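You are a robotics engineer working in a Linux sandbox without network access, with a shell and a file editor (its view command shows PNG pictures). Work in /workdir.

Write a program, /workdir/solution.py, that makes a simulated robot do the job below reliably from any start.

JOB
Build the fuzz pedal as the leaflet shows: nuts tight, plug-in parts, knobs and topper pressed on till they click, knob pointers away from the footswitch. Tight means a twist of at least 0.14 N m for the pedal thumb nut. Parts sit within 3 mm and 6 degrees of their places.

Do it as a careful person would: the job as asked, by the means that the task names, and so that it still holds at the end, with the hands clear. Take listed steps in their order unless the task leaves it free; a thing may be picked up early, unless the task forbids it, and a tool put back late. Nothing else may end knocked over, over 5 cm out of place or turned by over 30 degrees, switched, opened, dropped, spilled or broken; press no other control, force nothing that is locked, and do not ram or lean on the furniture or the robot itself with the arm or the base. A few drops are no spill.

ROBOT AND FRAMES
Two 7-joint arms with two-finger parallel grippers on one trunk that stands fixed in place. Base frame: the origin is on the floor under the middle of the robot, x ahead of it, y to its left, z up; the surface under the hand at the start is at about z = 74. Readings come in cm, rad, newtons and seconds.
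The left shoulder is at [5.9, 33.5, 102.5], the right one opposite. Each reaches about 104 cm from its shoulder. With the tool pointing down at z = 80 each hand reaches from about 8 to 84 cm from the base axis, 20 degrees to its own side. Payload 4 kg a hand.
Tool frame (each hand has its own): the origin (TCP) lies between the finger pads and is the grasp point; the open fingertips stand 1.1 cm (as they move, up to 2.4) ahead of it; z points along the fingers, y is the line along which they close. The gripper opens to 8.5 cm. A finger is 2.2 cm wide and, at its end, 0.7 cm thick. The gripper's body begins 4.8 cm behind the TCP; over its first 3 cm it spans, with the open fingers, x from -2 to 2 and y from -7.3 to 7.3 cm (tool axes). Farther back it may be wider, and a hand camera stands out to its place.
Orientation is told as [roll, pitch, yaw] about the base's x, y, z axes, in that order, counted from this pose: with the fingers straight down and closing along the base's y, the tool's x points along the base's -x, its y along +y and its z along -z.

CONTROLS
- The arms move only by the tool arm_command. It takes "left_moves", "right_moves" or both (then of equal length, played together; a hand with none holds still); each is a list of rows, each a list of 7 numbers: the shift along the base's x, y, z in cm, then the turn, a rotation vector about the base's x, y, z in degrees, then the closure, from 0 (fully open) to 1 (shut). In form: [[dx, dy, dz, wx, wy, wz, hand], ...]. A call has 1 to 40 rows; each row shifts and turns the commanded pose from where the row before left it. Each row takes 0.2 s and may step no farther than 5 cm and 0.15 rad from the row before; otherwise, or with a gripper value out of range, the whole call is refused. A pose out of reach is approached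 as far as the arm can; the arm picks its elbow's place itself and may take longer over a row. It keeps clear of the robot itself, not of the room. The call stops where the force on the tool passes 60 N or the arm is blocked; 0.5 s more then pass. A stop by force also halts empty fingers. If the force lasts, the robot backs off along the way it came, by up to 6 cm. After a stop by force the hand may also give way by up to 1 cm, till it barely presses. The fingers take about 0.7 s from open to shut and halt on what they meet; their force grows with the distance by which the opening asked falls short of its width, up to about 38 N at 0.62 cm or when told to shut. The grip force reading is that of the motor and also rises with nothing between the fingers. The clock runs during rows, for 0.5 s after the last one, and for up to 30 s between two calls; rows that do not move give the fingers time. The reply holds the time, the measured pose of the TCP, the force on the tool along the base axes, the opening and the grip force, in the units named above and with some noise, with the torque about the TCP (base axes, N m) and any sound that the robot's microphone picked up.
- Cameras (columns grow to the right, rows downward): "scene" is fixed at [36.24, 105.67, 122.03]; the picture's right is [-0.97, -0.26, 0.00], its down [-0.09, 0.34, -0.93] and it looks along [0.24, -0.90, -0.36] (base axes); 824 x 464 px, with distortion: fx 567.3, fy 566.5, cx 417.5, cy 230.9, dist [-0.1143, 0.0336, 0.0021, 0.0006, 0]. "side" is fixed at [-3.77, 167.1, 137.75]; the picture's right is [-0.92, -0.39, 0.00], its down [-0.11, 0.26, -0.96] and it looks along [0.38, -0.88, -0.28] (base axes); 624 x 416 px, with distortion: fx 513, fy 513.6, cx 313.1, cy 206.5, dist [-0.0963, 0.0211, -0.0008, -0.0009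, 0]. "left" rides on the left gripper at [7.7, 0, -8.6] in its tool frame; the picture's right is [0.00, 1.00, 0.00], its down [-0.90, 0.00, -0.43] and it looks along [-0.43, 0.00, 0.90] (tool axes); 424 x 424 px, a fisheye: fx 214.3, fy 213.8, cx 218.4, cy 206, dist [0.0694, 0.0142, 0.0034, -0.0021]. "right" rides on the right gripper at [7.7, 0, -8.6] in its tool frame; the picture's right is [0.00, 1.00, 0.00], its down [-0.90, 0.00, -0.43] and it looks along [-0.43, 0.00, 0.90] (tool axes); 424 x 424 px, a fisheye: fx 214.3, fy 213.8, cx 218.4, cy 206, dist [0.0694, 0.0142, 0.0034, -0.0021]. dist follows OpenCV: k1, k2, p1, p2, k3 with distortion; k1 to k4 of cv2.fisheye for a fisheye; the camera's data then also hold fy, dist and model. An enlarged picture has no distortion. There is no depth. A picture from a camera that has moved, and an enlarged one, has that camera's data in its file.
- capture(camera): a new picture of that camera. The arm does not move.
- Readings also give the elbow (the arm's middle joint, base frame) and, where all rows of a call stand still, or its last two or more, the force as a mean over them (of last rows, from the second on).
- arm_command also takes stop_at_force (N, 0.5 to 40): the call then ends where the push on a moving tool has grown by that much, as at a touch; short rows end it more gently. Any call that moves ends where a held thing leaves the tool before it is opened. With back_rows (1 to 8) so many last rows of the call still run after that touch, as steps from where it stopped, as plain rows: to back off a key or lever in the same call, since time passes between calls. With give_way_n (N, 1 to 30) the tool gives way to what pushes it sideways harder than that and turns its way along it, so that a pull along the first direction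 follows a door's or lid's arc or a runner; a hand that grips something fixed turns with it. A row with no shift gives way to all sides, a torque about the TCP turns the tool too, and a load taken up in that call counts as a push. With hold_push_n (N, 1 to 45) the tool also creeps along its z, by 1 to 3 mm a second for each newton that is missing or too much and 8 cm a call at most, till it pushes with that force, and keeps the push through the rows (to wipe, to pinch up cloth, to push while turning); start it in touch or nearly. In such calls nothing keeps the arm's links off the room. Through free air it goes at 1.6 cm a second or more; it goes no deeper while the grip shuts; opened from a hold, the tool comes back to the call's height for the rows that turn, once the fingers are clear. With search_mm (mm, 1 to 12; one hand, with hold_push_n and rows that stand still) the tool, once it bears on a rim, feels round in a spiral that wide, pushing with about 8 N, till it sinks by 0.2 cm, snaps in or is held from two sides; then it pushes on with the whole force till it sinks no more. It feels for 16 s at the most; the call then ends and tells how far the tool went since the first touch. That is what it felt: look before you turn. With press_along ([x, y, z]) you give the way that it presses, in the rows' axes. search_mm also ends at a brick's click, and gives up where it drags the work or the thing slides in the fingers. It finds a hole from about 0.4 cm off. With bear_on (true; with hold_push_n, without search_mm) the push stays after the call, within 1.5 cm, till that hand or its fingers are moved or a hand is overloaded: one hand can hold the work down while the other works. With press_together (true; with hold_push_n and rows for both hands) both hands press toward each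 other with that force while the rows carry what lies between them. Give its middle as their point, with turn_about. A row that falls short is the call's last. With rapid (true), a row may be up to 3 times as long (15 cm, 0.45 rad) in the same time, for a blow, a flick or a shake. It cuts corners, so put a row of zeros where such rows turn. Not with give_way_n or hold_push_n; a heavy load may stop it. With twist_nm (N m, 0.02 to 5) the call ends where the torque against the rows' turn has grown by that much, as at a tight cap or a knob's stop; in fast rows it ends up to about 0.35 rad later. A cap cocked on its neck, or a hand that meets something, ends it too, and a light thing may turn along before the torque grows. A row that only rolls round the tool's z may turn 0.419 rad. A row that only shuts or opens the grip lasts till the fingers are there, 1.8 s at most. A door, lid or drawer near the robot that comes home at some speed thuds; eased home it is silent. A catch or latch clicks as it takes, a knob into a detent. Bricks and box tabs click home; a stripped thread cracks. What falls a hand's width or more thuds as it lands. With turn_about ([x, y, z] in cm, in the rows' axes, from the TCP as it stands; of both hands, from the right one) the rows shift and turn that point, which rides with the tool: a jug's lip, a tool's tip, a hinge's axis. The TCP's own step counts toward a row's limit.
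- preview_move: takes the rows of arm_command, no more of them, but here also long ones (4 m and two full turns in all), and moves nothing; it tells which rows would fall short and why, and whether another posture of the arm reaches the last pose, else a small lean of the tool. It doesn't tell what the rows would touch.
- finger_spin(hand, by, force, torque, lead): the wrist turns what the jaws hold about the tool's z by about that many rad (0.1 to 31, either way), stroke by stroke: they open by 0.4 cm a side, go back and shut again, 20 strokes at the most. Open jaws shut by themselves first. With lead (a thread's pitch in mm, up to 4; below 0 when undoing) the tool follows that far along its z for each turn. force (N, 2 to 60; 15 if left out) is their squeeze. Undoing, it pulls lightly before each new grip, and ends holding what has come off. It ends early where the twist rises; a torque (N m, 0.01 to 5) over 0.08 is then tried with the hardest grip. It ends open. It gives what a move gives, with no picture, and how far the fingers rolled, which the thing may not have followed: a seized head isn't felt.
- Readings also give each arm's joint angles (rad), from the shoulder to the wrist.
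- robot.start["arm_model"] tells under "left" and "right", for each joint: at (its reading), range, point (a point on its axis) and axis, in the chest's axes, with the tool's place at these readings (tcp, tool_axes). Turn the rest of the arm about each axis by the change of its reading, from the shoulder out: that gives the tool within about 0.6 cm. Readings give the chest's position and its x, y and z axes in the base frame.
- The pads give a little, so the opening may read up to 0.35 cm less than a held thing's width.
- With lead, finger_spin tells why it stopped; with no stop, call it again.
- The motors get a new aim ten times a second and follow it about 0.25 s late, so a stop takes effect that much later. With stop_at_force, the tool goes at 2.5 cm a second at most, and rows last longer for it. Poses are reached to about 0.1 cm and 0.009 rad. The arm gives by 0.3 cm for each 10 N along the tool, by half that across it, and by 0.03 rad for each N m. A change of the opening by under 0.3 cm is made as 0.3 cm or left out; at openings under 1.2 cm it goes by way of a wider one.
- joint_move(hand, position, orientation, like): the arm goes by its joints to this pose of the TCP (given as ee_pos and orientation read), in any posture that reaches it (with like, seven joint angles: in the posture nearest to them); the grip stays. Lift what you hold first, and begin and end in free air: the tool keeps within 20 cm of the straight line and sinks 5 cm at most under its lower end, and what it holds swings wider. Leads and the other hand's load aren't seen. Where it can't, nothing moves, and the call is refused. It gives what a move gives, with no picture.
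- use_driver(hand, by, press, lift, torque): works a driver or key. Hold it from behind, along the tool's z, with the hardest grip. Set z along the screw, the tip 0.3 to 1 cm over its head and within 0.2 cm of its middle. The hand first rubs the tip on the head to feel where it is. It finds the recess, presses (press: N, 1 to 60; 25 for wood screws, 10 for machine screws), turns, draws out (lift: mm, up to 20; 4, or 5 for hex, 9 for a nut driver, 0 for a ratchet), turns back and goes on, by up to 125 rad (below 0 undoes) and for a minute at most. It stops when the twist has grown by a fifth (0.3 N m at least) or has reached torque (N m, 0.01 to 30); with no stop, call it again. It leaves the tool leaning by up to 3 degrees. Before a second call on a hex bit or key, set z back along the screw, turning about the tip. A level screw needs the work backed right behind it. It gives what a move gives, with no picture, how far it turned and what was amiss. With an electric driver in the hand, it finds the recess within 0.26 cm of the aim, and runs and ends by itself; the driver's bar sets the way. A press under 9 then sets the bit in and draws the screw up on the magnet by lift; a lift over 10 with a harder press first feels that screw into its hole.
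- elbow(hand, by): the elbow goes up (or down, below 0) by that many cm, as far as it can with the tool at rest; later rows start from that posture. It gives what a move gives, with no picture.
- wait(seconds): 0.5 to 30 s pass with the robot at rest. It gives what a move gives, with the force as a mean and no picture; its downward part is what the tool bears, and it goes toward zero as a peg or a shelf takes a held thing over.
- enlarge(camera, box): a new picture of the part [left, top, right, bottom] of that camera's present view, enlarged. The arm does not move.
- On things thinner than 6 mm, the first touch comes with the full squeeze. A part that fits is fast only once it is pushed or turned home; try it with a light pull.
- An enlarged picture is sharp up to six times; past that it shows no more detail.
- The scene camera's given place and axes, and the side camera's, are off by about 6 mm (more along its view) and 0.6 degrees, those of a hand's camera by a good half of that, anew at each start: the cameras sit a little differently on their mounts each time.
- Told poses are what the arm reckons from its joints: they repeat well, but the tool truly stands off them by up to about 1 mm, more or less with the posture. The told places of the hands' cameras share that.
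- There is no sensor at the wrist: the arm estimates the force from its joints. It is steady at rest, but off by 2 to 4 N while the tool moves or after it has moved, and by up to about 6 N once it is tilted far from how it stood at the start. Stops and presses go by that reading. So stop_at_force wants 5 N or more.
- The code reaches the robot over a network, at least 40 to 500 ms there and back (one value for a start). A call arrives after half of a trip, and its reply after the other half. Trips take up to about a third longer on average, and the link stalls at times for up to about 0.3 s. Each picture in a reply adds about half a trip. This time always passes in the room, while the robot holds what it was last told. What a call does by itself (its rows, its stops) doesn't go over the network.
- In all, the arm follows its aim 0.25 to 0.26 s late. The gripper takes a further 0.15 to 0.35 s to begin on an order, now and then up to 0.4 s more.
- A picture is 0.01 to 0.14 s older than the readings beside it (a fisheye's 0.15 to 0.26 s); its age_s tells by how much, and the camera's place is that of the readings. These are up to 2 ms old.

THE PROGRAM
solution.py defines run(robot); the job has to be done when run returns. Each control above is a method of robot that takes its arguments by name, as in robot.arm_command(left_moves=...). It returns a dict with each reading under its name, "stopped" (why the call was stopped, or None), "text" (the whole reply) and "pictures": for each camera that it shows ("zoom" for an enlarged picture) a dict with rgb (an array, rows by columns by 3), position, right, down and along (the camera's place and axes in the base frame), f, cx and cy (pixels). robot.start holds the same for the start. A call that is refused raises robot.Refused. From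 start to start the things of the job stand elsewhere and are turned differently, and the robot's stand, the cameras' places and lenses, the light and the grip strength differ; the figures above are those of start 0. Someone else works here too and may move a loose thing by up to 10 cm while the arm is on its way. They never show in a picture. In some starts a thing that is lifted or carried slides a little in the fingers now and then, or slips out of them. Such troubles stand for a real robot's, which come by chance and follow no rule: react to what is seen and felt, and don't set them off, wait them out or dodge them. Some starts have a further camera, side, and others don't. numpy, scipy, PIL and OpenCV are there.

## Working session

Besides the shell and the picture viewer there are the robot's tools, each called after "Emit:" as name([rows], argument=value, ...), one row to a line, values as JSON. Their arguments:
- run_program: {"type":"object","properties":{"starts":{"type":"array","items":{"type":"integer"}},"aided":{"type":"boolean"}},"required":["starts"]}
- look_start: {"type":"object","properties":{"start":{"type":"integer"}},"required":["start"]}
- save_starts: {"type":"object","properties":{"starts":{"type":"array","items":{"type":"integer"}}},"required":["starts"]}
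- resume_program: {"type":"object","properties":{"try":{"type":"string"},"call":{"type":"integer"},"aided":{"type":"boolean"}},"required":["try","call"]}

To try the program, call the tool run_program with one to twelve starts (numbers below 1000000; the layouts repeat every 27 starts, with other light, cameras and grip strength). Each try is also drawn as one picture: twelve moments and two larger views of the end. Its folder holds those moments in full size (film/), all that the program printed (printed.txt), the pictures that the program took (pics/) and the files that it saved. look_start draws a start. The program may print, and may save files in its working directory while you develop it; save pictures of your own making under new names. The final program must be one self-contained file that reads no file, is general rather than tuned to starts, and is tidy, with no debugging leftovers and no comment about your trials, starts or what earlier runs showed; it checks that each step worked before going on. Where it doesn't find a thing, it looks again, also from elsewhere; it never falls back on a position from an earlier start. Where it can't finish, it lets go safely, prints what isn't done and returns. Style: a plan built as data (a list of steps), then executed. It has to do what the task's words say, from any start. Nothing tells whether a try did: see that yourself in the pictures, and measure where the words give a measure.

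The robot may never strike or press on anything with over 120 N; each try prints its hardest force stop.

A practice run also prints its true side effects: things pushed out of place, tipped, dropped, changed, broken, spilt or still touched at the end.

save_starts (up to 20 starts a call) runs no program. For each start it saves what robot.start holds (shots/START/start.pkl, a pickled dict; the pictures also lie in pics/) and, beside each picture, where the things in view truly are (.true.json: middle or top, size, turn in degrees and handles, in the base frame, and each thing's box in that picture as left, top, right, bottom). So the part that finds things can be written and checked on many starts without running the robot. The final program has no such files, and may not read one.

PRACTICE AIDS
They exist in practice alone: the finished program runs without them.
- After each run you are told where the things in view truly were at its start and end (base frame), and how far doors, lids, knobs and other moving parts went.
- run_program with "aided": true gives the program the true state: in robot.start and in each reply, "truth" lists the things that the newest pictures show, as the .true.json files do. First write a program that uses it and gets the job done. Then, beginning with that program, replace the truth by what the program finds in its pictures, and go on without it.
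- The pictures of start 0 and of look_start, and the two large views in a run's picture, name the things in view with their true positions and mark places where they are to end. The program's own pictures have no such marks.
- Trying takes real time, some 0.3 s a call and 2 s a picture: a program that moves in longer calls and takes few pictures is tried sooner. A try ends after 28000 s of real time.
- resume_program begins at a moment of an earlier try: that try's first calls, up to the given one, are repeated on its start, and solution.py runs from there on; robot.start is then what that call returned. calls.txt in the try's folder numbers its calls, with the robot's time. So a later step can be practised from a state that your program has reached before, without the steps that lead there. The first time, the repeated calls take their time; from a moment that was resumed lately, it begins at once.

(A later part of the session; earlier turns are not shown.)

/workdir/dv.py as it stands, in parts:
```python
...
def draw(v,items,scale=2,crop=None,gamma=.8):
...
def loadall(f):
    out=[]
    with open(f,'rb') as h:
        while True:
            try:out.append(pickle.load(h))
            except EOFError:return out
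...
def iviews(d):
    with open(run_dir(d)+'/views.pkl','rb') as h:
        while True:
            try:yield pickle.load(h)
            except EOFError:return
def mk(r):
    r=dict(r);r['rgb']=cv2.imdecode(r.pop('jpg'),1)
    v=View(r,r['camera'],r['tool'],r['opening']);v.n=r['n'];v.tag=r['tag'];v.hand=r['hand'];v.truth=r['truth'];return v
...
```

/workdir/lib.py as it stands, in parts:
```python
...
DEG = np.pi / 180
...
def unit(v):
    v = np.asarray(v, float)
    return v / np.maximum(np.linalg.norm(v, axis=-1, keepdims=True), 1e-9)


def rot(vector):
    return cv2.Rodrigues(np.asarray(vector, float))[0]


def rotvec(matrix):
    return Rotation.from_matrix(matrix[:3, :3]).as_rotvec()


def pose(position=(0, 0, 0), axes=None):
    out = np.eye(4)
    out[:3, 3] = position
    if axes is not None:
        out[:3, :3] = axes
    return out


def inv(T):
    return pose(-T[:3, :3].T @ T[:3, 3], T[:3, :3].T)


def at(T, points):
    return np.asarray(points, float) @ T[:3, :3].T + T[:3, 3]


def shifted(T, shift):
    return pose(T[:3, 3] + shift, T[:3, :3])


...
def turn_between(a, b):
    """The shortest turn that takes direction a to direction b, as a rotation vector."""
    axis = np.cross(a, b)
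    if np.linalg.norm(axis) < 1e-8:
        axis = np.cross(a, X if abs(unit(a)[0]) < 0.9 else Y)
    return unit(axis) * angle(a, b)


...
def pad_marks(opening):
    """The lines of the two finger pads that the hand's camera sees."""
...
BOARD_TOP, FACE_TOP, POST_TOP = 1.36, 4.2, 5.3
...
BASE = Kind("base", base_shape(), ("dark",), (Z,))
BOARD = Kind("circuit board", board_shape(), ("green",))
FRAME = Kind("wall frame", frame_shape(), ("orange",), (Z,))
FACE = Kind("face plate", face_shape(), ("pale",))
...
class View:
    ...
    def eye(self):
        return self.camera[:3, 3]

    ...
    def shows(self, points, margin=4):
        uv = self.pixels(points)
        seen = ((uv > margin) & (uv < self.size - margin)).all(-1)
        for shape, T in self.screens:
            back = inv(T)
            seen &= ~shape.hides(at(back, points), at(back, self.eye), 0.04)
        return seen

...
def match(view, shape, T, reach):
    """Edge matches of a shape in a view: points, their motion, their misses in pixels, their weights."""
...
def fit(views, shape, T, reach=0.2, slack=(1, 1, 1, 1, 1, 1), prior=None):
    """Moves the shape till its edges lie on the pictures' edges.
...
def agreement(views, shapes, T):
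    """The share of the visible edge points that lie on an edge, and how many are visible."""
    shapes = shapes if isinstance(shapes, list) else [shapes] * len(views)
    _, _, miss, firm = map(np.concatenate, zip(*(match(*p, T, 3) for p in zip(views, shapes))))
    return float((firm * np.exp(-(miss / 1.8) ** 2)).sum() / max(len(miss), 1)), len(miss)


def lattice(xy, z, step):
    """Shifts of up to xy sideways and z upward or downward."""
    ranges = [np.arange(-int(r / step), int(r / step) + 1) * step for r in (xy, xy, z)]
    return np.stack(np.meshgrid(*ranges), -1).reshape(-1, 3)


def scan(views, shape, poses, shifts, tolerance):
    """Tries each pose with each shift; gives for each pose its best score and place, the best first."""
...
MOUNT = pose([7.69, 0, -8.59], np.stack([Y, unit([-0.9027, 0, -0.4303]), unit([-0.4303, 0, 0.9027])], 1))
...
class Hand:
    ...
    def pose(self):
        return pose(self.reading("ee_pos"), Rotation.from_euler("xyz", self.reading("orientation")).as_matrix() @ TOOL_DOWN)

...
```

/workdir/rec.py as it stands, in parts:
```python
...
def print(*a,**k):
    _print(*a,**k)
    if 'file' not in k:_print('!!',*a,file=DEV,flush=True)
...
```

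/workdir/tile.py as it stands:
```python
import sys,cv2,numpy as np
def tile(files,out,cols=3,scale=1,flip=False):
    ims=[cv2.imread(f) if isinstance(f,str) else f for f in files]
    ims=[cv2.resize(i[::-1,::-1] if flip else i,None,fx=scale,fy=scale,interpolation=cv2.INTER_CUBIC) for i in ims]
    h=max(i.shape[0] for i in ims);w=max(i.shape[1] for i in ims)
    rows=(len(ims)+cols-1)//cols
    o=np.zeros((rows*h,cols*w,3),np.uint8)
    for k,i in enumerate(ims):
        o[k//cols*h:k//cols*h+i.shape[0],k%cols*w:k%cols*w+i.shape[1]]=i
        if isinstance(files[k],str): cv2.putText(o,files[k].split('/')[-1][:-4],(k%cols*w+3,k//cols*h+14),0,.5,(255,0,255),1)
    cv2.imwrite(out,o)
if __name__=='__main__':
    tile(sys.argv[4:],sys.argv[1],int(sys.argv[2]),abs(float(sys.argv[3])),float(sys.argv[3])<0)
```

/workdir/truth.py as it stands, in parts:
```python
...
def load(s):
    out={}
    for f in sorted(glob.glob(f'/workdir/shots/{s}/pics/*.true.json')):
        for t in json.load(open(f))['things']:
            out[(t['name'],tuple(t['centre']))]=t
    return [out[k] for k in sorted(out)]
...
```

View /workdir/pics/a.png

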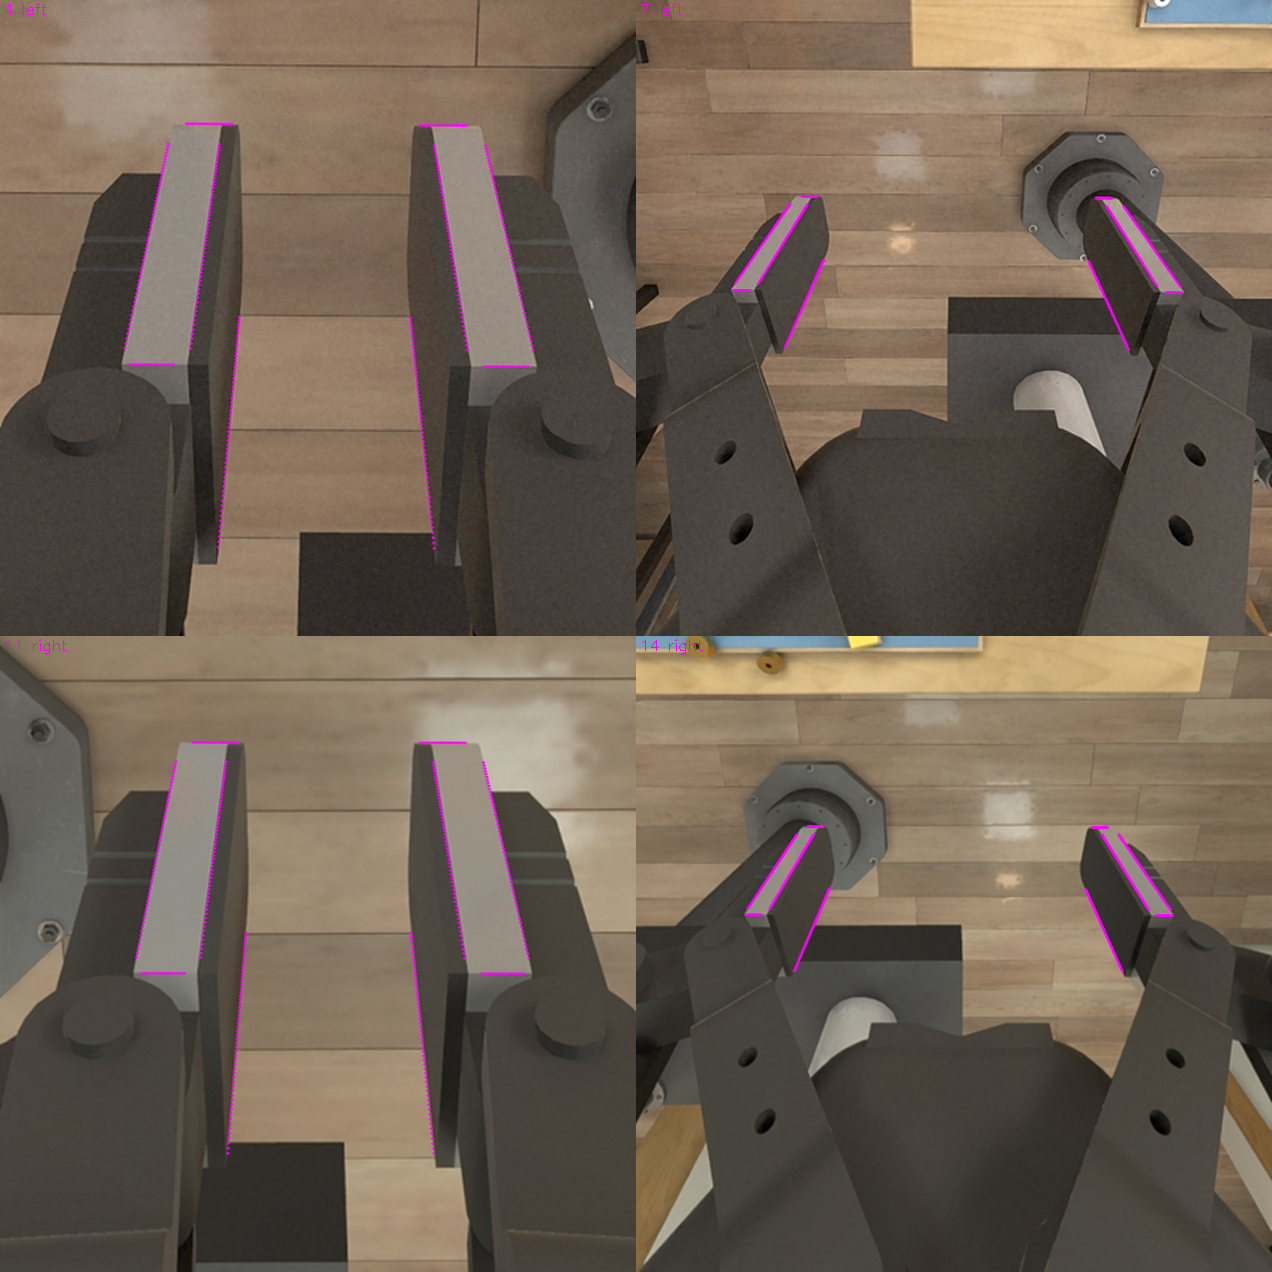

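```bash
cd /workdir && cat > t50.py <<'E'
"""true mounts from known plates; cache calibration views"""
from dv import *
import sys
def true_things(truth):
    out=[]
    for t in truth:
        c=t['centre'];R=rot((t['yaw']+90)*DEG*Z)
        if 'base' in t['name']:out.append((BASE,pose([c[0],c[1],76.18],R)))
        if 'circuit' in t['name']:out.append((BOARD,pose([c[0],c[1],75.1+1.07-BOARD_TOP],R)))
        if 'face' in t['name']:out.append((FACE,pose([c[0],c[1],75.1+1.2-FACE_TOP],R)))
        if 'frame' in t['name']:out.append((FRAME,pose([c[0],c[1],75.1],R)))
    return out
def fit_mount(pairs,M):
    for px in(14,10,7,5,4,3,3,2.5):
        Js=[];ms=[];fs=[]
        for v,shape,T in pairs:
            v.camera=v.tool@M
            p,mo,miss,firm=match(v,shape,T,px)
            if not len(p):continue
            R=v.tool[:3,:3]
            Js.append(-np.concatenate([mo@R,np.cross(p-v.eye,mo)@R],1));ms.append(miss);fs.append(firm)
        J,miss,firm=map(np.concatenate,(Js,ms,fs));s=np.zeros(6)
        for w in(.6,.4,.3):
            W=firm/(1+((miss-J@s)/max(w*px,.8))**2)**2
            s=np.linalg.solve(J.T@(J*W[:,None])+np.diag([10]*3+[1e4]*3),J.T@(W*miss))
        M=pose(M[:3,3]+s[:3],rot(s[3:])@M[:3,:3])
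    return M,float(np.mean(firm*np.exp(-(miss/1.8)**2)))
if __name__=='__main__':
  for d in sys.argv[1:]:
    st=pickle.load(open(d+'/start.pkl','rb'));S=pickle.load(open(d+'/state2.pkl','rb'));things=true_things(st['truth']) if 'truth' in st else None
    if not things:continue
    cal={'left':[],'right':[]};pairs={'left':[],'right':[]}
    for r in iviews(d):
        if r['n']>S['n']+25:break
        if r['tag']=='calibrate':cal[r['hand']].append(r)
        elif r['tag'] in('photograph',):
            v=mk(r)
            for k,T in things:
                if v.shows(at(T,k.shape.skin)).mean()>.3:pairs[r['hand']].append((v,k.shape,T))
    out={}
    for k,h in enumerate(cal):
        M,sc=fit_mount(pairs[h],S['mounts'][k]);E=S['mounts'][k]@inv(M)
        out[h]=dict(cal=cal[h],true=M,est=S['mounts'][k])
        print(d[5:],h[0],len(cal[h]),'%.2f'%sc,'err at pad',(at(E,[0,0,2.5])-[0,0,2.5]).round(2),'at 8 ahead',(at(E,[0,0,9])-[0,0,9]).round(2),'rot',(rotvec(E)/DEG).round(2),'open',cal[h][-1]['opening'],flush=True)
    pickle.dump(out,open('cal/'+d[5:]+'.pkl','wb'))
E
mkdir -p cal; (timeout 560 python3 t50.py runs/024_* runs/027_* > o1.txt 2>&1 & timeout 560 python3 t50.py runs/025_* runs/023_* > o2.txt 2>&1; wait); cat o1.txt o2.txt
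```

```text
024_start10 l 2 0.84 err at pad [0.06 0.03 0.  ] at 8 ahead [0.06 0.02 0.  ] rot [ 0.01  0.07 -0.02] open 8.53
024_start10 r 2 0.84 err at pad [-0.08  0.19  0.02] at 8 ahead [-0.05  0.15  0.02] rot [0.4  0.21 0.09] open 8.53
024_start11 l 2 0.86 err at pad [ 0.18 -0.08 -0.08] at 8 ahead [ 0.19 -0.05 -0.08] rot [-0.25  0.07 -0.42] open 8.52
024_start11 r 2 0.88 err at pad [0.02 0.03 0.08] at 8 ahead [0.02 0.02 0.08] rot [0.11 0.07 0.04] open 8.52
024_start12 l 2 0.85 err at pad [-0.02  0.03  0.02] at 8 ahead [-0.01  0.02  0.02] rot [ 0.09  0.11 -0.14] open 8.51
024_start12 r 2 0.90 err at pad [-0.08  0.12  0.  ] at 8 ahead [-0.07  0.07  0.  ] rot [0.38 0.16 0.17] open 8.51
024_start13 l 2 0.87 err at pad [ 0.02  0.02 -0.01] at 8 ahead [ 0.03  0.01 -0.01] rot [ 0.06  0.1  -0.05] open 8.52
024_start13 r 2 0.86 err at pad [-0.07  0.01 -0.12] at 8 ahead [-0.02 -0.01 -0.12] rot [ 0.2   0.5  -0.04] open 8.52
024_start2 l 2 0.81 err at pad [0.06 0.01 0.02] at 8 ahead [0.04 0.   0.02] rot [ 0.04 -0.18  0.  ] open 8.53
024_start2 r 2 0.88 err at pad [-0.07  0.    0.05] at 8 ahead [-0.05 -0.01  0.05] rot [ 0.05  0.19 -0.21] open 8.53
024_start4 l 2 0.85 err at pad [ 0.03 -0.08  0.  ] at 8 ahead [ 0.   -0.07  0.  ] rot [-0.11 -0.2  -0.16] open 8.53
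024_start4 r 2 0.77 err at pad [-0.1  -0.15 -0.08] at 8 ahead [-0.08 -0.08 -0.08] rot [-0.63  0.2  -0.03] open 8.53
024_start6 l 2 0.86 err at pad [-0.1  -0.04  0.03] at 8 ahead [-0.09 -0.03  0.03] rot [-0.15  0.04 -0.08] open 8.53
024_start6 r 2 0.84 err at pad [-0.08  0.07  0.05] at 8 ahead [-0.09  0.06  0.05] rot [ 0.1  -0.09  0.05] open 8.53
024_start7 l 2 0.87 err at pad [0.05 0.02 0.02] at 8 ahead [0.04 0.07 0.02] rot [-0.4  -0.11 -0.36] open 8.52
024_start7 r 2 0.91 err at pad [0.02 0.07 0.12] at 8 ahead [0.02 0.04 0.12] rot [ 0.27 -0.04 -0.06] open 8.52
024_start8 l 2 0.87 err at pad [-0.03  0.04  0.01] at 8 ahead [-0.01  0.04  0.01] rot [ 0.01  0.2  -0.01] open 8.53
024_start8 r 2 0.90 err at pad [-0.01  0.14 -0.01] at 8 ahead [ 0.01  0.1  -0.01] rot [0.41 0.2  0.03] open 8.53
024_start9 l 2 0.82 err at pad [ 0.01 -0.01  0.04] at 8 ahead [ 0.04 -0.01  0.04] rot [ 0.08  0.3  -0.06] open 8.47
024_start9 r 2 0.88 err at pad [-0.04  0.16 -0.04] at 8 ahead [-0.    0.13 -0.04] rot [0.25 0.35 0.15] open 8.53
027_start21 l 2 0.83 err at pad [ 0.08 -0.01  0.04] at 8 ahead [ 0.05 -0.    0.04] rot [-0.09 -0.28 -0.02] open 8.53
027_start21 r 2 0.90 err at pad [-0.01  0.03  0.08] at 8 ahead [0.01 0.01 0.08] rot [0.13 0.15 0.01] open 8.53
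027_start24 l 2 0.90 err at pad [-0.01 -0.    0.02] at 8 ahead [-0.02  0.    0.02] rot [-0.04 -0.14 -0.06] open 8.5
027_start24 r 2 0.89 err at pad [0.01 0.07 0.07] at 8 ahead [0.01 0.06 0.07] rot [ 0.11 -0.02 -0.02] open 8.5
027_start25 l 2 0.88 err at pad [-0.08 -0.1  -0.03] at 8 ahead [-0.06 -0.08 -0.03] rot [-0.14  0.17 -0.21] open 8.53
027_start25 r 2 0.78 err at pad [-0.34 -0.04  0.12] at 8 ahead [-0.25 -0.1   0.12] rot [ 0.51  0.85 -0.04] open 8.47
027_start26 l 2 0.89 err at pad [0.14 0.05 0.01] at 8 ahead [0.17 0.04 0.01] rot [0.05 0.32 0.02] open 8.5
027_start26 r 2 0.93 err at pad [-0.12  0.14  0.16] at 8 ahead [-0.12  0.11  0.16] rot [ 0.25 -0.03  0.06] open 8.5
025_start14 l 2 0.85 err at pad [0.06 0.01 0.04] at 8 ahead [ 0.04 -0.01  0.04] rot [ 0.18 -0.17  0.08] open 8.53
025_start14 r 2 0.93 err at pad [-0.   -0.18 -0.04] at 8 ahead [-0.   -0.14 -0.04] rot [-0.36 -0.02 -0.14] open 8.53
025_start15 l 2 0.90 err at pad [ 0.01  0.   -0.  ] at 8 ahead [ 0.02  0.01 -0.  ] rot [-0.04  0.11 -0.03] open 8.53
025_start15 r 2 0.91 err at pad [0.   0.03 0.11] at 8 ahead [-0.    0.02  0.11] rot [ 0.12 -0.01 -0.06] open 8.53
025_start16 l 2 0.88 err at pad [ 0.01 -0.03  0.01] at 8 ahead [ 0.03 -0.02  0.01] rot [-0.03  0.12 -0.07] open 8.52
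025_start16 r 2 0.94 err at pad [0.03 0.1  0.11] at 8 ahead [0.06 0.07 0.11] rot [ 0.19  0.25 -0.13] open 8.52
025_start17 l 2 0.86 err at pad [-0.07  0.07  0.08] at 8 ahead [-0.08  0.08  0.08] rot [-0.04 -0.07  0.15] open 8.53
025_start17 r 2 0.91 err at pad [-0.13  0.08  0.07] at 8 ahead [-0.08  0.05  0.07] rot [ 0.31  0.37 -0.01] open 8.53
025_start18 l 2 0.81 err at pad [ 0.   -0.04  0.03] at 8 ahead [ 0.02 -0.03  0.03] rot [-0.1   0.22  0.  ] open 8.47
025_start18 r 2 0.93 err at pad [-0.03  0.04  0.11] at 8 ahead [-0.03  0.03  0.11] rot [ 0.12 -0.02  0.05] open 8.53
025_start19 l 2 0.86 err at pad [-0.04  0.03  0.06] at 8 ahead [-0.04  0.03  0.06] rot [-0.    0.   -0.07] open 8.47
025_start19 r 2 0.91 err at pad [-0.08  0.01  0.09] at 8 ahead [-0.08 -0.01  0.09] rot [ 0.18 -0.02 -0.  ] open 8.51
025_start20 l 2 0.85 err at pad [ 0.03 -0.01  0.04] at 8 ahead [ 0.04 -0.    0.04] rot [-0.03  0.13  0.05] open 8.52
025_start20 r 2 0.89 err at pad [-0.02  0.17  0.03] at 8 ahead [0.   0.12 0.03] rot [ 0.43  0.25 -0.13] open 8.52
025_start21 l 2 0.83 err at pad [ 0.09 -0.01  0.01] at 8 ahead [ 0.05 -0.    0.01] rot [-0.12 -0.35 -0.08] open 8.53
025_start21 r 2 0.93 err at pad [0.   0.02 0.1 ] at 8 ahead [0.02 0.   0.1 ] rot [0.17 0.11 0.03] open 8.53
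025_start22 l 2 0.87 err at pad [ 0.03 -0.04  0.03] at 8 ahead [ 0.03 -0.03  0.03] rot [-0.09  0.02 -0.05] open 8.53
025_start22 r 2 0.92 err at pad [-0.04 -0.14  0.06] at 8 ahead [-0.01 -0.1   0.06] rot [-0.29  0.24 -0.11] open 8.47
025_start23 l 2 0.88 err at pad [-0.01  0.13 -0.02] at 8 ahead [-0.01  0.14 -0.02] rot [-0.06 -0.02 -0.14] open 8.47
025_start23 r 2 0.95 err at pad [0.04 0.01 0.1 ] at 8 ahead [ 0.05 -0.01  0.1 ] rot [0.16 0.07 0.02] open 8.51
023_start0 l 2 0.88 err at pad [ 0.01  0.06 -0.01] at 8 ahead [ 0.02  0.07 -0.01] rot [-0.14  0.02 -0.07] open 8.48
023_start0 r 2 0.90 err at pad [0.06 0.01 0.06] at 8 ahead [ 0.07 -0.    0.06] rot [0.14 0.13 0.07] open 8.53
023_start1 l 2 0.87 err at pad [0.02 0.08 0.02] at 8 ahead [0.04 0.08 0.02] rot [ 0.04  0.18 -0.04] open 8.51
023_start1 r 2 0.88 err at pad [0.02 0.13 0.  ] at 8 ahead [0.04 0.12 0.  ] rot [0.09 0.16 0.12] open 8.51
023_start3 l 2 0.85 err at pad [ 0.05 -0.05  0.04] at 8 ahead [ 0.08 -0.05  0.04] rot [0.01 0.26 0.01] open 8.5
023_start3 r 2 0.90 err at pad [-0.12  0.16 -0.01] at 8 ahead [-0.07  0.09 -0.01] rot [0.56 0.41 0.07] open 8.5
023_start4 l 2 0.85 err at pad [ 0.01 -0.07 -0.01] at 8 ahead [-0.01 -0.06 -0.01] rot [-0.11 -0.18 -0.2 ] open 8.53
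023_start4 r 2 0.76 err at pad [-0.12 -0.14 -0.11] at 8 ahead [-0.09 -0.07 -0.12] rot [-0.64  0.2  -0.1 ] open 8.53
023_start5 l 2 0.84 err at pad [ 0.16  0.06 -0.04] at 8 ahead [ 0.15  0.05 -0.04] rot [ 0.11 -0.09  0.23] open 8.53
023_start5 r 2 0.94 err at pad [-0.04  0.05  0.12] at 8 ahead [-0.03  0.04  0.12] rot [ 0.11  0.1  -0.03] open 8.53
```

```bash
cd /workdir && cat > t51.py <<'E'
from dv import *
import sys
C=pickle.load(open('cal/027_start25.pkl','rb'))['right']
views=[mk(r) for r in C['cal']]
for v in views:v.camera,v.screens=MOUNT,[]
toward=unit(MOUNT[:3,3])
pads=[pad_marks(v.opening) for v in views]
depths=[pose(d*toward) for d in np.arange(-1.4,1.4,.08)]
F=scan(views,pads,depths,lattice(1.1,0,.04)@rot(turn_between(Z,toward)).T,.05)
print([(round(s,2),round(T[:3,3]@toward,2)) for s,T in F[:8]])
start=F[0][1]
for d in np.arange(-.6,.61,.15):
    r=fit(views,pads,shifted(start,d*Z),.12,(.5,.5,.5,.012,.012,.012),np.eye(4))
    M=inv(r.pose)@MOUNT;E=M@inv(C['true'])
    print('%.2f %.3f'%(d,r.score),(at(E,[0,0,2.5])-[0,0,2.5]).round(2),(rotvec(E)/DEG).round(2),[round(agreement([v],[p],r.pose)[0],2) for v,p in zip(views,pads)])
v=views[1];v.camera=C['est']
im=draw(v,[(pads[1],np.eye(4))],6)
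raw=cv2.resize(v.rgb[...,::-1],None,fx=6,fy=6,interpolation=cv2.INTER_CUBIC)
tile([im[700:1400,400:1000],im[700:1400,1700:2300],raw[700:1400,400:1000],raw[700:1400,1700:2300]],'pics/a.png',4,.6)
E
python3 t51.py
```

```text
[(np.float64(0.9), np.float64(0.2)), (np.float64(0.9), np.float64(0.12)), (np.float64(0.9), np.float64(0.28)), (np.float64(0.87), np.float64(0.04)), (np.float64(0.86), np.float64(0.36)), (np.float64(0.83), np.float64(-0.04)), (np.float64(0.82), np.float64(0.44)), (np.float64(0.77), np.float64(-0.12))]
-0.60 0.681 [-0.36 -0.04  0.68] [ 0.53  0.49 -0.02] [0.66, 0.7]
-0.45 0.760 [-0.36 -0.04  0.42] [ 0.52  0.5  -0.02] [0.73, 0.79]
-0.30 0.764 [-0.37 -0.04  0.4 ] [ 0.53  0.46 -0.02] [0.73, 0.8]
-0.15 0.921 [-0.34 -0.04  0.12] [ 0.51  0.85 -0.04] [0.91, 0.93]
0.00 0.921 [-0.34 -0.04  0.12] [ 0.51  0.85 -0.04] [0.91, 0.93]
0.15 0.921 [-0.34 -0.04  0.12] [ 0.51  0.85 -0.04] [0.91, 0.93]
0.30 0.921 [-0.34 -0.04  0.12] [ 0.51  0.85 -0.04] [0.91, 0.93]
0.45 0.769 [-0.36 -0.04 -0.2 ] [ 0.53  0.52 -0.02] [0.75, 0.79]
0.60 0.719 [-0.37 -0.04 -0.62] [ 0.54  0.46 -0.03] [0.7, 0.74]
```

View /workdir/pics/a.png

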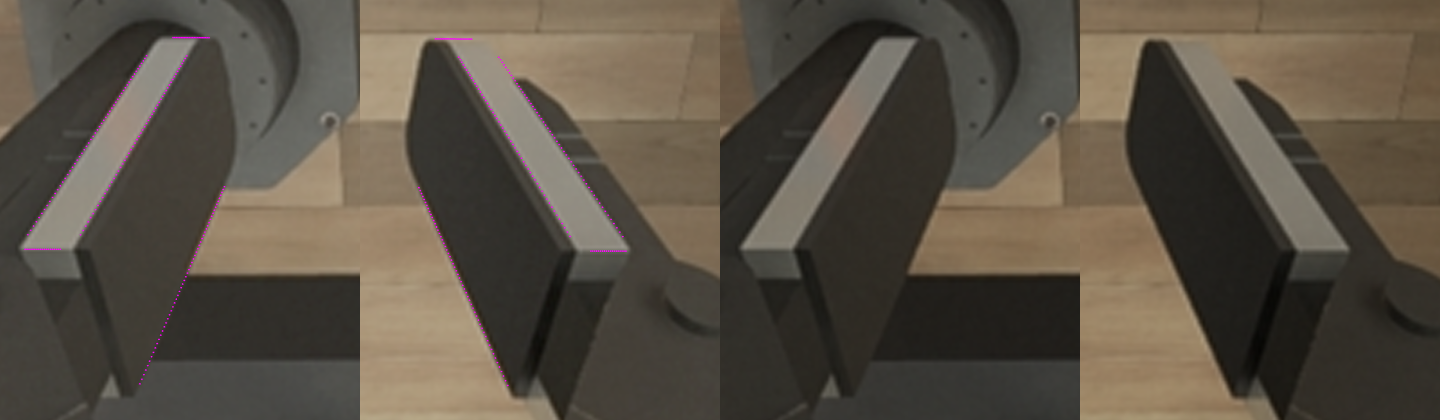

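```bash
cd /workdir && cat > t52.py <<'E'
from dv import *
import sys
for d in sys.argv[1:]:
    F=[f for f in loadall(d+'/fits.pkl') if f['who']=='look_at_load' and f['shape'] in('spacer','module','battery','transistor','thumb nut')]
    best={}
    for f in F:
        if f['n'][0] not in best or f['score']>best[f['n'][0]]['score']:best[f['n'][0]]=f
    out={'left':[],'right':[]}
    for r in iviews(d):
        if r['n'] in best and r['truth']:
            f=best[r['n']];p=(r['tool']@f['T'])[:3,3]
            t=min(r['truth'],key=lambda t:np.linalg.norm(t['centre']-p))
            e=np.array(t['centre'])-p
            if f['shape']=='module':e+=(r['tool']@f['T'])[:3,2]*0.0
            if np.linalg.norm(e)<1 and f['shape'] in('spacer','battery','thumb nut'):out[r['hand']].append((e,r['tool'][:3,:3].T@e))
    for h,v in out.items():
        if v:print(d[5:],h[0],len(v),'world',np.median([a for a,b in v],0).round(2),'tool',np.median([b for a,b in v],0).round(2))
E
python3 t52.py runs/027_* runs/025_* runs/024_start{4,10,12,9}; python3 - <<'E'
import pickle
for s in (21,24,25,26):
    st=pickle.load(open(f'/workdir/runs/027_start{s}/start.pkl','rb'))
    for h in('left','right'):
        p=st['pictures'][h];print(s,h,{k:v for k,v in p.items() if k in('f','fy','cx','cy','dist')})
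E
```

```text
027_start21 l 2 world [0.08 0.02 0.03] tool [ 0.04 -0.05 -0.03]
027_start21 r 3 world [0.02 0.01 0.  ] tool [ 0.02 -0.01  0.01]
027_start24 l 3 world [0.08 0.01 0.05] tool [ 0.03 -0.04 -0.04]
027_start24 r 2 world [0.04 0.04 0.01] tool [ 0.04 -0.04 -0.01]
027_start25 l 1 world [-0.02 -0.1   0.02] tool [0.08 0.06 0.  ]
027_start25 r 4 world [ 0.09 -0.19  0.07] tool [ 0.1   0.18 -0.07]
027_start26 l 2 world [-0.06  0.05 -0.02] tool [-0.05 -0.03  0.01]
027_start26 r 3 world [0.06 0.08 0.08] tool [ 0.12 -0.04 -0.05]
025_start14 l 7 world [-0.06 -0.05  0.  ] tool [ 0.06  0.06 -0.  ]
025_start15 l 8 world [0.02 0.02 0.01] tool [ 0.   -0.01  0.01]
025_start15 r 1 world [ 0.12 -0.04  0.13] tool [ 0.13  0.05 -0.12]
025_start16 l 6 world [ 0.04 -0.04  0.03] tool [ 0.04 -0.   -0.03]
025_start16 r 2 world [0.02 0.03 0.06] tool [ 0.01 -0.02 -0.09]
025_start17 l 3 world [0.16 0.05 0.11] tool [ 0.15 -0.14 -0.1 ]
025_start17 r 10 world [0.01 0.04 0.04] tool [ 0.05 -0.01 -0.04]
025_start18 l 5 world [ 0.05 -0.05  0.04] tool [ 0.05  0.04 -0.04]
025_start18 r 8 world [0.07 0.01 0.02] tool [ 0.06  0.   -0.02]
025_start19 l 6 world [0.08 0.   0.04] tool [-0.   -0.04 -0.03]
025_start19 r 1 world [ 0.17 -0.03  0.1 ] tool [ 0.18  0.04 -0.09]
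025_start20 l 7 world [0.02 0.   0.01] tool [ 0.02 -0.01 -0.01]
025_start20 r 3 world [0.09 0.03 0.09] tool [ 0.11  0.02 -0.09]
025_start21 l 6 world [ 0.   -0.02 -0.02] tool [0.02 0.01 0.02]
025_start21 r 2 world [ 0.   -0.01  0.06] tool [-0.01  0.   -0.07]
025_start22 l 4 world [0.01 0.01 0.02] tool [ 0.01 -0.01 -0.02]
025_start22 r 1 world [ 0.14 -0.    0.14] tool [ 0.16  0.   -0.11]
025_start23 l 6 world [0.09 0.07 0.03] tool [ 0.01 -0.07 -0.01]
025_start23 r 2 world [ 0.01 -0.02 -0.02] tool [0.   0.02 0.02]
024_start4 l 3 world [-0.02 -0.1  -0.02] tool [0.08 0.05 0.02]
024_start4 r 2 world [-0.    0.01  0.1 ] tool [ 0.02 -0.01 -0.1 ]
024_start10 l 3 world [-0.01  0.01 -0.02] tool [ 0.01 -0.01  0.01]
024_start10 r 2 world [-0.05  0.05  0.01] tool [ 0.01 -0.07 -0.01]
024_start12 l 2 world [-0.    0.03  0.05] tool [-0.02 -0.   -0.05]
024_start12 r 3 world [ 0.04 -0.    0.08] tool [ 0.06  0.   -0.07]
024_start9 l 2 world [ 0.02 -0.01  0.01] tool [ 0.02 -0.01 -0.01]
024_start9 r 3 world [-0.01  0.07  0.03] tool [ 0.   -0.07 -0.03]
21 left {'f': 214.3, 'cx': 218.4, 'cy': 206.0, 'fy': 213.8, 'dist': array([ 0.0694,  0.0142,  0.0034, -0.0021])}
21 right {'f': 214.3, 'cx': 218.4, 'cy': 206.0, 'fy': 213.8, 'dist': array([ 0.0694,  0.0142,  0.0034, -0.0021])}
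24 left {'f': 214.3, 'cx': 218.4, 'cy': 206.0, 'fy': 213.8, 'dist': array([ 0.0694,  0.0142,  0.0034, -0.0021])}
24 right {'f': 214.3, 'cx': 218.4, 'cy': 206.0, 'fy': 213.8, 'dist': array([ 0.0694,  0.0142,  0.0034, -0.0021])}
25 left {'f': 214.3, 'cx': 218.4, 'cy': 206.0, 'fy': 213.8, 'dist': array([ 0.0694,  0.0142,  0.0034, -0.0021])}
25 right {'f': 214.3, 'cx': 218.4, 'cy': 206.0, 'fy': 213.8, 'dist': array([ 0.0694,  0.0142,  0.0034, -0.0021])}
26 left {'f': 214.3, 'cx': 218.4, 'cy': 206.0, 'fy': 213.8, 'dist': array([ 0.0694,  0.0142,  0.0034, -0.0021])}
26 right {'f': 214.3, 'cx': 218.4, 'cy': 206.0, 'fy': 213.8, 'dist': array([ 0.0694,  0.0142,  0.0034, -0.0021])}
```

```bash
cd /workdir && awk '/== step 9/,/== step 10/' runs/027_start26/dev.txt | cut -c1-200 | grep -v "cross_to<travel" | head -130
```

```text
== step 9 press the transistor
PICK transistor [ 51.574 -12.922  74.509] t90 l c1.2 8/0>75/0 (0.45,0.30) w1.68 -> [59.    23.5   75.759] t90
  383 fit confirm transistor 0.52 n134 d [-0.046  0.017  0.   ] r [-0.  -0.  -0.2] at [ 51.528 -12.905  74.509]
  384 t774 steady<take_hold l [ 51.2  -13.17  78.87] F [ 1.2 -1.4  0.4] w 2.73  
  385 t776 steady<take_hold l [ 51.11 -13.2   78.84] F [-0.4 -1.2  0.7] w 2.73  
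  386 t777 descend<take_hold l [ 51.03 -13.16  76.56] F [ 0.  -1.2  0.3] w 2.73  
  387 t778 set_opening<take_hold l [ 51.04 -13.16  76.67] F [ 0.6 -1.8  0.1] w 1.68 T[51.7,-13.0,74.5]^90 
  388 t780 pick_up<_rpick l [ 51.1  -13.13  79.16] F [ 1.4 -3.9  0.2] w 1.68 T[51.7,-13.0,77.0]^90 
!! Trying to press the transistor: the left hand was stopped on its way: stopped in row 13 (left hand): the held thing left the tool; the commanded pose is now the measured one.
  390 t784 set_opening<let_go l [58.76 21.13 87.99] F [ 0.8 -2.  -0.3] w 1.29  
  391 t785 let_go<let_go l [58.73 21.19 90.55] F [ 0.8 -1.4  0.5] w 1.29  
  393 rec [58.7 21.8] transistor 0.13 t108; 1.8s
  420 rec [97.9 -4.3] topper 0.38 t74; spacer 0.34 t88; 4.3s
  427 rec [58.9 19.7] transistor 0.70 t91; spacer 0.27 t75; 7.2s
STOCK call 431 lacking []
STATE S431 call 431 real 1357 cpu 184
PICK transistor [59.135 19.467 75.609] t90 l c0.0 -32/0>46/0 (0.00,0.30) w0.95 -> [59.    23.5   75.759] t90
  433 fit confirm transistor 0.47 n132 d [-0.031  0.003  0.   ] r [-0.  -0.   0.6] at [59.104 19.47  75.609]
  434 t885 steady<take_hold l [59.07 19.56 79.97] F [ 1.1 -3.   0.1] w 1.99  
  435 t886 descend<take_hold l [59.06 19.57 77.75] F [ 0.2 -2.3 -1.2] w 1.99  
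  436 t888 set_opening<take_hold l [59.03 19.58 77.73] F [ 0.1 -1.9 -1.6] w 0.94 T[59.2,19.4,75.6]^90 
  437 t889 pick_up<_rpick l [59.1  19.57 80.28] F [ 0.5 -2.3  0.2] w 0.94 T[59.3,19.4,78.1]^90 
  439 fit look_at_load transistor 0.47 n70 d [-0.025  0.001 -0.019] r [-0.  0.  0.] at [0.096 0.001 2.102]
  439 fit look_at_load transistor 0.56 n85 d [-0.053  0.036  0.028] r [-0.  0. -0.] at [0.067 0.036 2.149]
  439 fit look_at_load transistor 0.67 n70 d [-0.06   0.006  0.052] r [0.  1.6 0. ] at [0.06  0.006 2.173]
  440 t895 set_down<fetch l [58.92 23.52 79.36] F [-0.7 -0.6  0. ] w 0.94 T[59.1,23.8,77.2]^90 
  441 t896 descend<set_down l [58.93 23.55 77.71] F [-1.5 -2.5  0.9] w 0.94 T[59.1,23.8,75.6]^90 
  442 t897 set_opening<let_go l [58.89 23.55 77.71] F [-0.9 -2.9 -0.4] w 1.71  
  443 t898 let_go<let_go l [58.81 23.51 80.22] F [ 0.2 -2.5  0.9] w 1.71  
  445 rec [59.  23.5] transistor 0.67 t90; 3.1s
PICK transistor [58.971 23.529 75.609] t90 l c6.4 -134/-55>-16/35 (0.60,0.00) w0.95 -> [73.295 -6.93  78.871] t0
  451 fit confirm transistor 0.67 n137 d [-0.374 -0.246 -0.002] r [-0.   0.  -0.2] at [58.597 23.283 75.607]
  452 t920 steady<take_hold l [57.32 22.03 79.7 ] F [ 0.7 -2.3  0. ] w 1.99  
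  453 t922 steady<take_hold l [57.43 22.06 79.71] F [-0.4 -1.7  0.1] w 1.99  
  454 t924 descend<take_hold l [57.45 22.05 77.52] F [ 0.  -1.3  0.9] w 1.99  
  455 t925 set_opening<take_hold l [57.45 22.07 77.51] F [-0.9 -0.6  0.9] w 0.0  stopped in row 1 (left hand): the held thing left the tool; the commanded pose is now the measured one
!! Trying to press the transistor: the fingers did not get the transistor.
  456 t926 set_opening<let_go l [57.44 22.07 77.5 ] F [-0.9 -0.7  1. ] w 1.29  
  457 t927 let_go<let_go l [57.41 22.1  80.  ] F [-0.9 -0.4  0.7] w 1.29  
  460 rec [59.  23.5] transistor 0.01 t92; 1.9s
  488 rec [89.2 46.1] transistor 0.30 t18; black knob 0.30 t78; 5.5s
  494 rec [95.5 10.1] topper 0.53 t89; transistor 0.48 t10; 6.1s
  501 rec [ 93.  -19.4] transistor 0.47 t171; spacer 0.36 t79; 4.9s
  508 rec [68.6 10.7] transistor 0.41 t5; topper 0.30 t104; 3.4s
  514 rec [68.5 17.8] transistor 0.39 t4; topper 0.27 t89; 4.2s
  521 rec [69.2 -8.1] transistor 0.44 t4; topper 0.26 t17; 7.0s
  528 rec [69.1  2.4] transistor 0.39 t12; topper 0.28 t106; 2.5s
  534 rec [80.2 10.9] transistor 0.39 t14; topper 0.29 t104; 2.7s
  544 rec [80.2 17.9] transistor 0.38 t2; topper 0.26 t85; 2.6s
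  551 rec [ 78.7 -50.6] transistor 0.41 t93; spacer 0.38 t93; 16.0s
  557 rec [ 80.9 -54.3] spacer 0.54 t89; transistor 0.39 t96; 13.4s
  563 rec [95.  -3.2] topper 0.49 t92; transistor 0.44 t104; 15.7s
  569 rec [ 85.5 -34.4] topper 0.39 t88; spacer 0.38 t86; 4.0s
  575 rec [ 83.4 -54.3] transistor 0.39 t16; spacer 0.38 t83; 5.2s
  581 rec [ 76.2 -50.7] spacer 0.56 t90; transistor 0.46 t84; 6.1s
  587 rec [ 78.9 -42.7] transistor 0.43 t104; module 0.38 t32; 14.9s
  593 rec [ 78.1 -54.2] topper 0.34 t90; transistor 0.31 t148; 3.3s
  599 rec [ 73.5 -50.6] topper 0.34 t90; transistor 0.33 t16; 3.4s
  605 rec [97.9 -1.5] transistor 0.34 t12; topper 0.34 t87; 5.2s
  611 rec [ 83.6 -46.2] transistor 0.44 t11; module 0.39 t23; 16.6s
  617 rec [ 85.5 -30.8] transistor 0.47 t97; topper 0.34 t91; 4.0s
  623 rec [ 73.  -42.8] transistor 0.32 t143; topper 0.27 t92; 2.7s
  630 rec [94.2 16.1] transistor 0.46 t20; topper 0.37 t79; 3.9s
  637 rec [ 93.2 -14.9] transistor 0.46 t166; topper 0.32 t69; 4.3s
  654 rec [90.9 54.3] topper 0.26 t87; transistor 0.21 t104; 6.7s
  660 rec [70.  60.7] topper 0.34 t71; transistor 0.31 t104; 12.7s
  667 rec [ 72.2 -60.6] topper 0.31 t72; transistor 0.25 t104; 13.9s
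  674 rec [89.1 60.6] transistor 0.37 t47; topper 0.25 t108; 2.6s
  681 rec [ 57.4 -60.7] topper 0.27 t105; transistor 0.24 t88; 2.9s
  688 rec [68.8 62.6] topper 0.33 t89; battery 0.32 t89; 13.3s
  695 rec [ 96.6 -60.5] transistor 0.23 t15; topper 0.23 t89; 2.9s
  701 rec [68.9 -6.4] topper 0.55 t80; transistor 0.37 t171; 7.3s
  708 rec [56.8 60.6] topper 0.28 t106; transistor 0.24 t15; 2.7s
  714 rec [88.  64.2] topper 0.24 t72; transistor 0.14 t72; 3.5s
  721 rec [ 79.8 -60.5] topper 0.33 t74; transistor 0.24 t4; 2.7s
  727 rec [ 93.6 -17.3] transistor 0.49 t169; topper 0.37 t72; 4.4s
  733 rec [ 80.7 -46.2] module 0.49 t8; transistor 0.48 t85; 18.1s
  739 rec [67.5 -8.2] transistor 0.39 t5; topper 0.24 t8; 6.7s
  746 rec [71.6 60.5] topper 0.34 t90; battery 0.29 t74; 12.7s
  752 rec [70.  64.2] topper 0.29 t85; transistor 0.28 t4; 12.4s
STOCK call 756 lacking []
STATE S756 call 756 real 2603 cpu 507
PICK transistor [ 92.965 -17.32   75.958] t169 r c4.6 0/40>10/40 (-0.75,0.45) w1.12 -> [59.    23.5   75.898] t169
  759 fit confirm transistor 0.43 n97 d [0.035 0.01  0.   ] r [-0.  -0.  -0.1] at [ 93.    -17.311  75.958]
  760 t1720 steady<take_hold r [ 92.38 -17.49  80.19] F [1.6 4.3 2.8] w 2.13  
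  761 t1722 steady<take_hold r [ 92.3  -17.4   80.15] F [1.2 3.7 1.2] w 2.13  
  762 t1723 descend<take_hold r [ 92.32 -17.43  79.88] F [-0.8  2.7 -0.9] w 2.13  stopped in row 4 (right hand): FORCE
!! Trying to press the transistor: the fingers met something on their way to the transistor.
   T pedal base [72.5, -2.5, 78.3] -90.0 0
   T germanium transistor [73.0, 1.5, 78.6] 163.0 8
STATE 10 call 762 real 2629 cpu 508
!! FAILED 9 press the transistor
XI after press 764 0.29 [ 0.02 -0.01 -0.29] lean [ 7.6 -2.1] 7.9
XT after press transistor [] seat [73.28 -6.92 78.9 ]
XT  transistor [] seat [73.28 -6.92 78.9 ]
XT  transistor [] seat [73.28 -6.92 78.9 ]
XT  transistor [] seat [73.28 -6.92 78.9 ]
XG r c0.9 0/10>0/10 (0.00,0.45) w0.95 jaw [0. 1. 0.] along None
  770 t1739 steady<take_hold r [73.06 -7.04 83.18] F [0.9 1.3 2.3] w 2.13  
  771 t1741 steady<take_hold r [72.98 -6.9  83.09] F [1.4 2.1 3.6] w 2.13  
  772 t1743 descend<take_hold r [72.97 -6.92 80.87] F [1.4 2.  1.2] w 2.13  
  773 t1744 set_opening<take_hold r [72.96 -6.93 80.98] F [1.2 2.7 0.6] w 0.0  
== step 10 lay the battery
```

```bash
cd /workdir && cat src/p24_survey.py | sed -n 1,125p; python3 sv.py 027_start26 464 9 transistor
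```

```text
# ---------------------------------------------------------------------------- the bench seen from above

CELL = 0.1
CORNER, EXTENT = np.array([35.0, -75.0]), (800, 1500)
MAT_HALF, MAT_MARGIN, MAT_THICKNESS = (16, 38), 0.4, 1.1


def cells(points):
    """The row and column of the bench's maps under each point."""
    index = np.round((np.asarray(points)[..., :2] - CORNER) / CELL).astype(int)
    return index[..., 0].clip(0, EXTENT[0] - 1), index[..., 1].clip(0, EXTENT[1] - 1)


def paint(chart, points, value):
    """Fills the hull of the points on a map of the bench."""
    corners = np.round((points[:, 1::-1] - CORNER[::-1]) / CELL * 16).astype(np.int32)
    return cv2.fillConvexPoly(chart, cv2.convexHull(corners), value, cv2.LINE_8, 4)


def disc(radius):
    return cv2.getStructuringElement(cv2.MORPH_ELLIPSE, (2 * round(radius / CELL) + 1,) * 2)


class Tile:
    """One survey picture laid flat on the bench, with the places in it that stand out."""

    def __init__(self, view, middle, level):
        self.view, self.middle, self.level = view, np.array([*middle, level]), level
        rows, columns = cells([self.middle - 18, self.middle + 18])
        self.window = np.s_[rows[0]:rows[1], columns[0]:columns[1]]
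        self.points = np.dstack([*(np.mgrid[self.window] * CELL + CORNER[:, None, None]),
                                 np.full(np.mgrid[self.window][0].shape, level)])
        uv = view.pixels(self.points)
        self.seen = view.shows(self.points.reshape(-1, 3), 1).reshape(uv.shape[:2])
        self.rgb = cv2.GaussianBlur(view.sample(uv, view.rgb), (0, 0), 1)
        self.image = view.sample(uv)

    @cached_property
    def contrast(self):
        """How far each place differs from the strips of bench both along and across it, from 0 to 1."""
        small = cv2.resize(self.image, None, fx=1 / 3, fy=1 / 3, interpolation=cv2.INTER_AREA)
        backs = [cv2.resize(ndimage.median_filter(small, size), self.image.shape[1::-1]) for size in ((35, 1, 1), (1, 35, 1))]
        return np.minimum(np.min([np.linalg.norm(self.image - back, axis=2) for back in backs], 0) / 35, 1)

    def spots(self, things):
        """Small patches that stand out and have sharp edges all round, leaving out known things."""
        free = (self.seen & ~self.cover(things, 0.3)).astype(np.float32)
        gx, gy = (cv2.Sobel(self.image, cv2.CV_32F, *order, scale=1 / 8) for order in ((1, 0), (0, 1)))
        weight = free / ((gx ** 2 + gy ** 2).sum(2) + 8 ** 2)
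        xx, xy, yy = (cv2.GaussianBlur((a * b).sum(2) * weight, (0, 0), 0.6 / CELL) for a, b in ((gx, gx), (gx, gy), (gy, gy)))
        all_round = (xx + yy) / 2 - np.hypot((xx - yy) / 2, xy)
        strength = np.sqrt(cv2.GaussianBlur(self.contrast * free, (0, 0), 0.45 / CELL)) * np.minimum(all_round / 0.16, 1)
        peaks = (strength >= cv2.dilate(strength, disc(0.9))) & (strength > 0.12)
        return [(float(strength[tuple(index)]), self.points[tuple(index)]) for index in np.argwhere(peaks)]

    def cover(self, things, margin):
        """Where the things hide the bench in this picture."""
        chart, eye = np.zeros(EXTENT, np.uint8), self.view.eye
        for thing in things:
            for corners in thing.kind.shape.corners:
                rays = at(thing.pose, corners) - eye
                paint(chart, eye + rays * (self.level - eye[2]) / rays[:, 2:], 1)
        return cv2.dilate(chart[self.window], disc(margin)) > 0


def mosaic(tiles):
    """A map of the bench in colour, each place from the tile nearest to it, and which tile that is."""
    rgb, source, nearest = np.zeros((*EXTENT, 3), np.uint8), np.full(EXTENT, -1, np.int8), np.full(EXTENT, 99, np.float32)
    for number, tile in enumerate(tiles):
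        distance = np.linalg.norm(tile.points - tile.middle, axis=2)
        better = tile.seen & (distance <= nearest[tile.window])
        rgb[tile.window][better], nearest[tile.window][better] = tile.rgb[better], distance[better]
        source[tile.window][better] = number
    return rgb, source


def best_patch(mask, half, yaws, hollow=False):
    """The place and turn at which a rectangle best covers a mask and no more, and how well."""
    coarse = 4
    mask = cv2.resize(mask.astype(np.float32), None, fx=1 / coarse, fy=1 / coarse, interpolation=cv2.INTER_AREA)
    steps = np.arange(-int(np.hypot(*half) / CELL / coarse) - 5, int(np.hypot(*half) / CELL / coarse) + 6) * CELL * coarse
    grid, best = np.stack(np.meshgrid(steps, steps, indexing="ij"), -1), (-1, None)
    for yaw in yaws:
        outside = (abs(grid @ rot(yaw * Z)[:2, :2]) - half).max(-1)
        inner, outer = (abs(outside + 0.2) < 0.8, abs(outside - 2) < 0.7) if hollow else (outside < 0, abs(outside - 0.8) < 0.6)
        score = cv2.filter2D(mask, -1, (inner / inner.sum() - outer / outer.sum()).astype(np.float32),
                             borderType=cv2.BORDER_CONSTANT)
        if score.max() > best[0]:
            place = CORNER + (np.add(np.unravel_index(score.argmax(), score.shape), 0.375)) * coarse * CELL
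            best = (float(score.max()), pose([*place, 0], rot(yaw * Z)))
    return best


def find_plate(views, kind, T):
    """Fits one of the big parts, which lies level somewhere near T, perhaps the other way round."""
    views = [v for v in views if len(v.outline(kind.shape, T)[0]) > 20]
    fits = [Fit(T, 0.0, 0)]
    for flip in [] if not views else [0] if kind.same else [0, np.pi]:
        poses = [pose(T[:3, 3], rot((flip + yaw) * Z) @ T[:3, :3]) for yaw in np.linspace(-6, 6, 11) * DEG]
        start = scan(views, kind.shape, poses, lattice(1.2, 0, 0.1), 0.22)[0][1]
        slack = (1, 1, 0.3, 0.01, 0.01, 0.2)
        fits.append(fit(views, kind.shape, fit(views, kind.shape, start, 0.4, slack).pose, 0.12, slack))
    return max(fits, key=lambda result: result.score)


def find_tipped_plate(views, kind, T, middle):
    """Fits one of the big parts, turned much as in T, that may lie tipped and at any height near middle."""
    yaws = np.add.outer([0] if kind.same else [0, 180], [-8, -4, 0, 4, 8]).ravel() * DEG
    turns = [rot(lean * DEG) @ rot(yaw * Z) @ T[:3, :3] for lean in lattice(27, 0, 9) for yaw in yaws]
    found = scan(views, kind.shape, [pose(middle - R @ (SLABS.get(kind, 2) * Z), R) for R in turns], lattice(2.8, 3.5, 0.35), 0.45)
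    slack = (2, 2, 2, 0.5, 0.5, 0.5)
    fits = [refit(views, kind.shape, fit(views, kind.shape, start, 0.9, slack).pose, (0.25, 0.5), slack) for _, start in found[:8]]
    return max(fits, key=lambda result: result.score)


def find_mat(tiles, masks, level):
    half = np.subtract(MAT_HALF, MAT_MARGIN)
    _, T = best_patch(masks["blue"], half, np.arange(-20, 21, 2) * DEG)
    corners = [(*(half * s), 0) for s in ((1, 1), (1, -1), (-1, -1), (-1, 1))]
    border = Shape(marks=[Stroke(a, b) for a, b in zip(corners, np.roll(corners, 1, 0))], step=0.5)
    T, views = shifted(T, level * Z), [tile.view for tile in tiles]
    start = scan(views, border, [turned(T, a * DEG * Z, T[:3, 3]) for a in np.arange(-1.5, 1.6, 0.25)], lattice(1.2, 0, 0.1), 0.15)
    return fit(views, border, start[0][1], 0.2, (1, 1, 0.05, 0.001, 0.001, 0.1))
```

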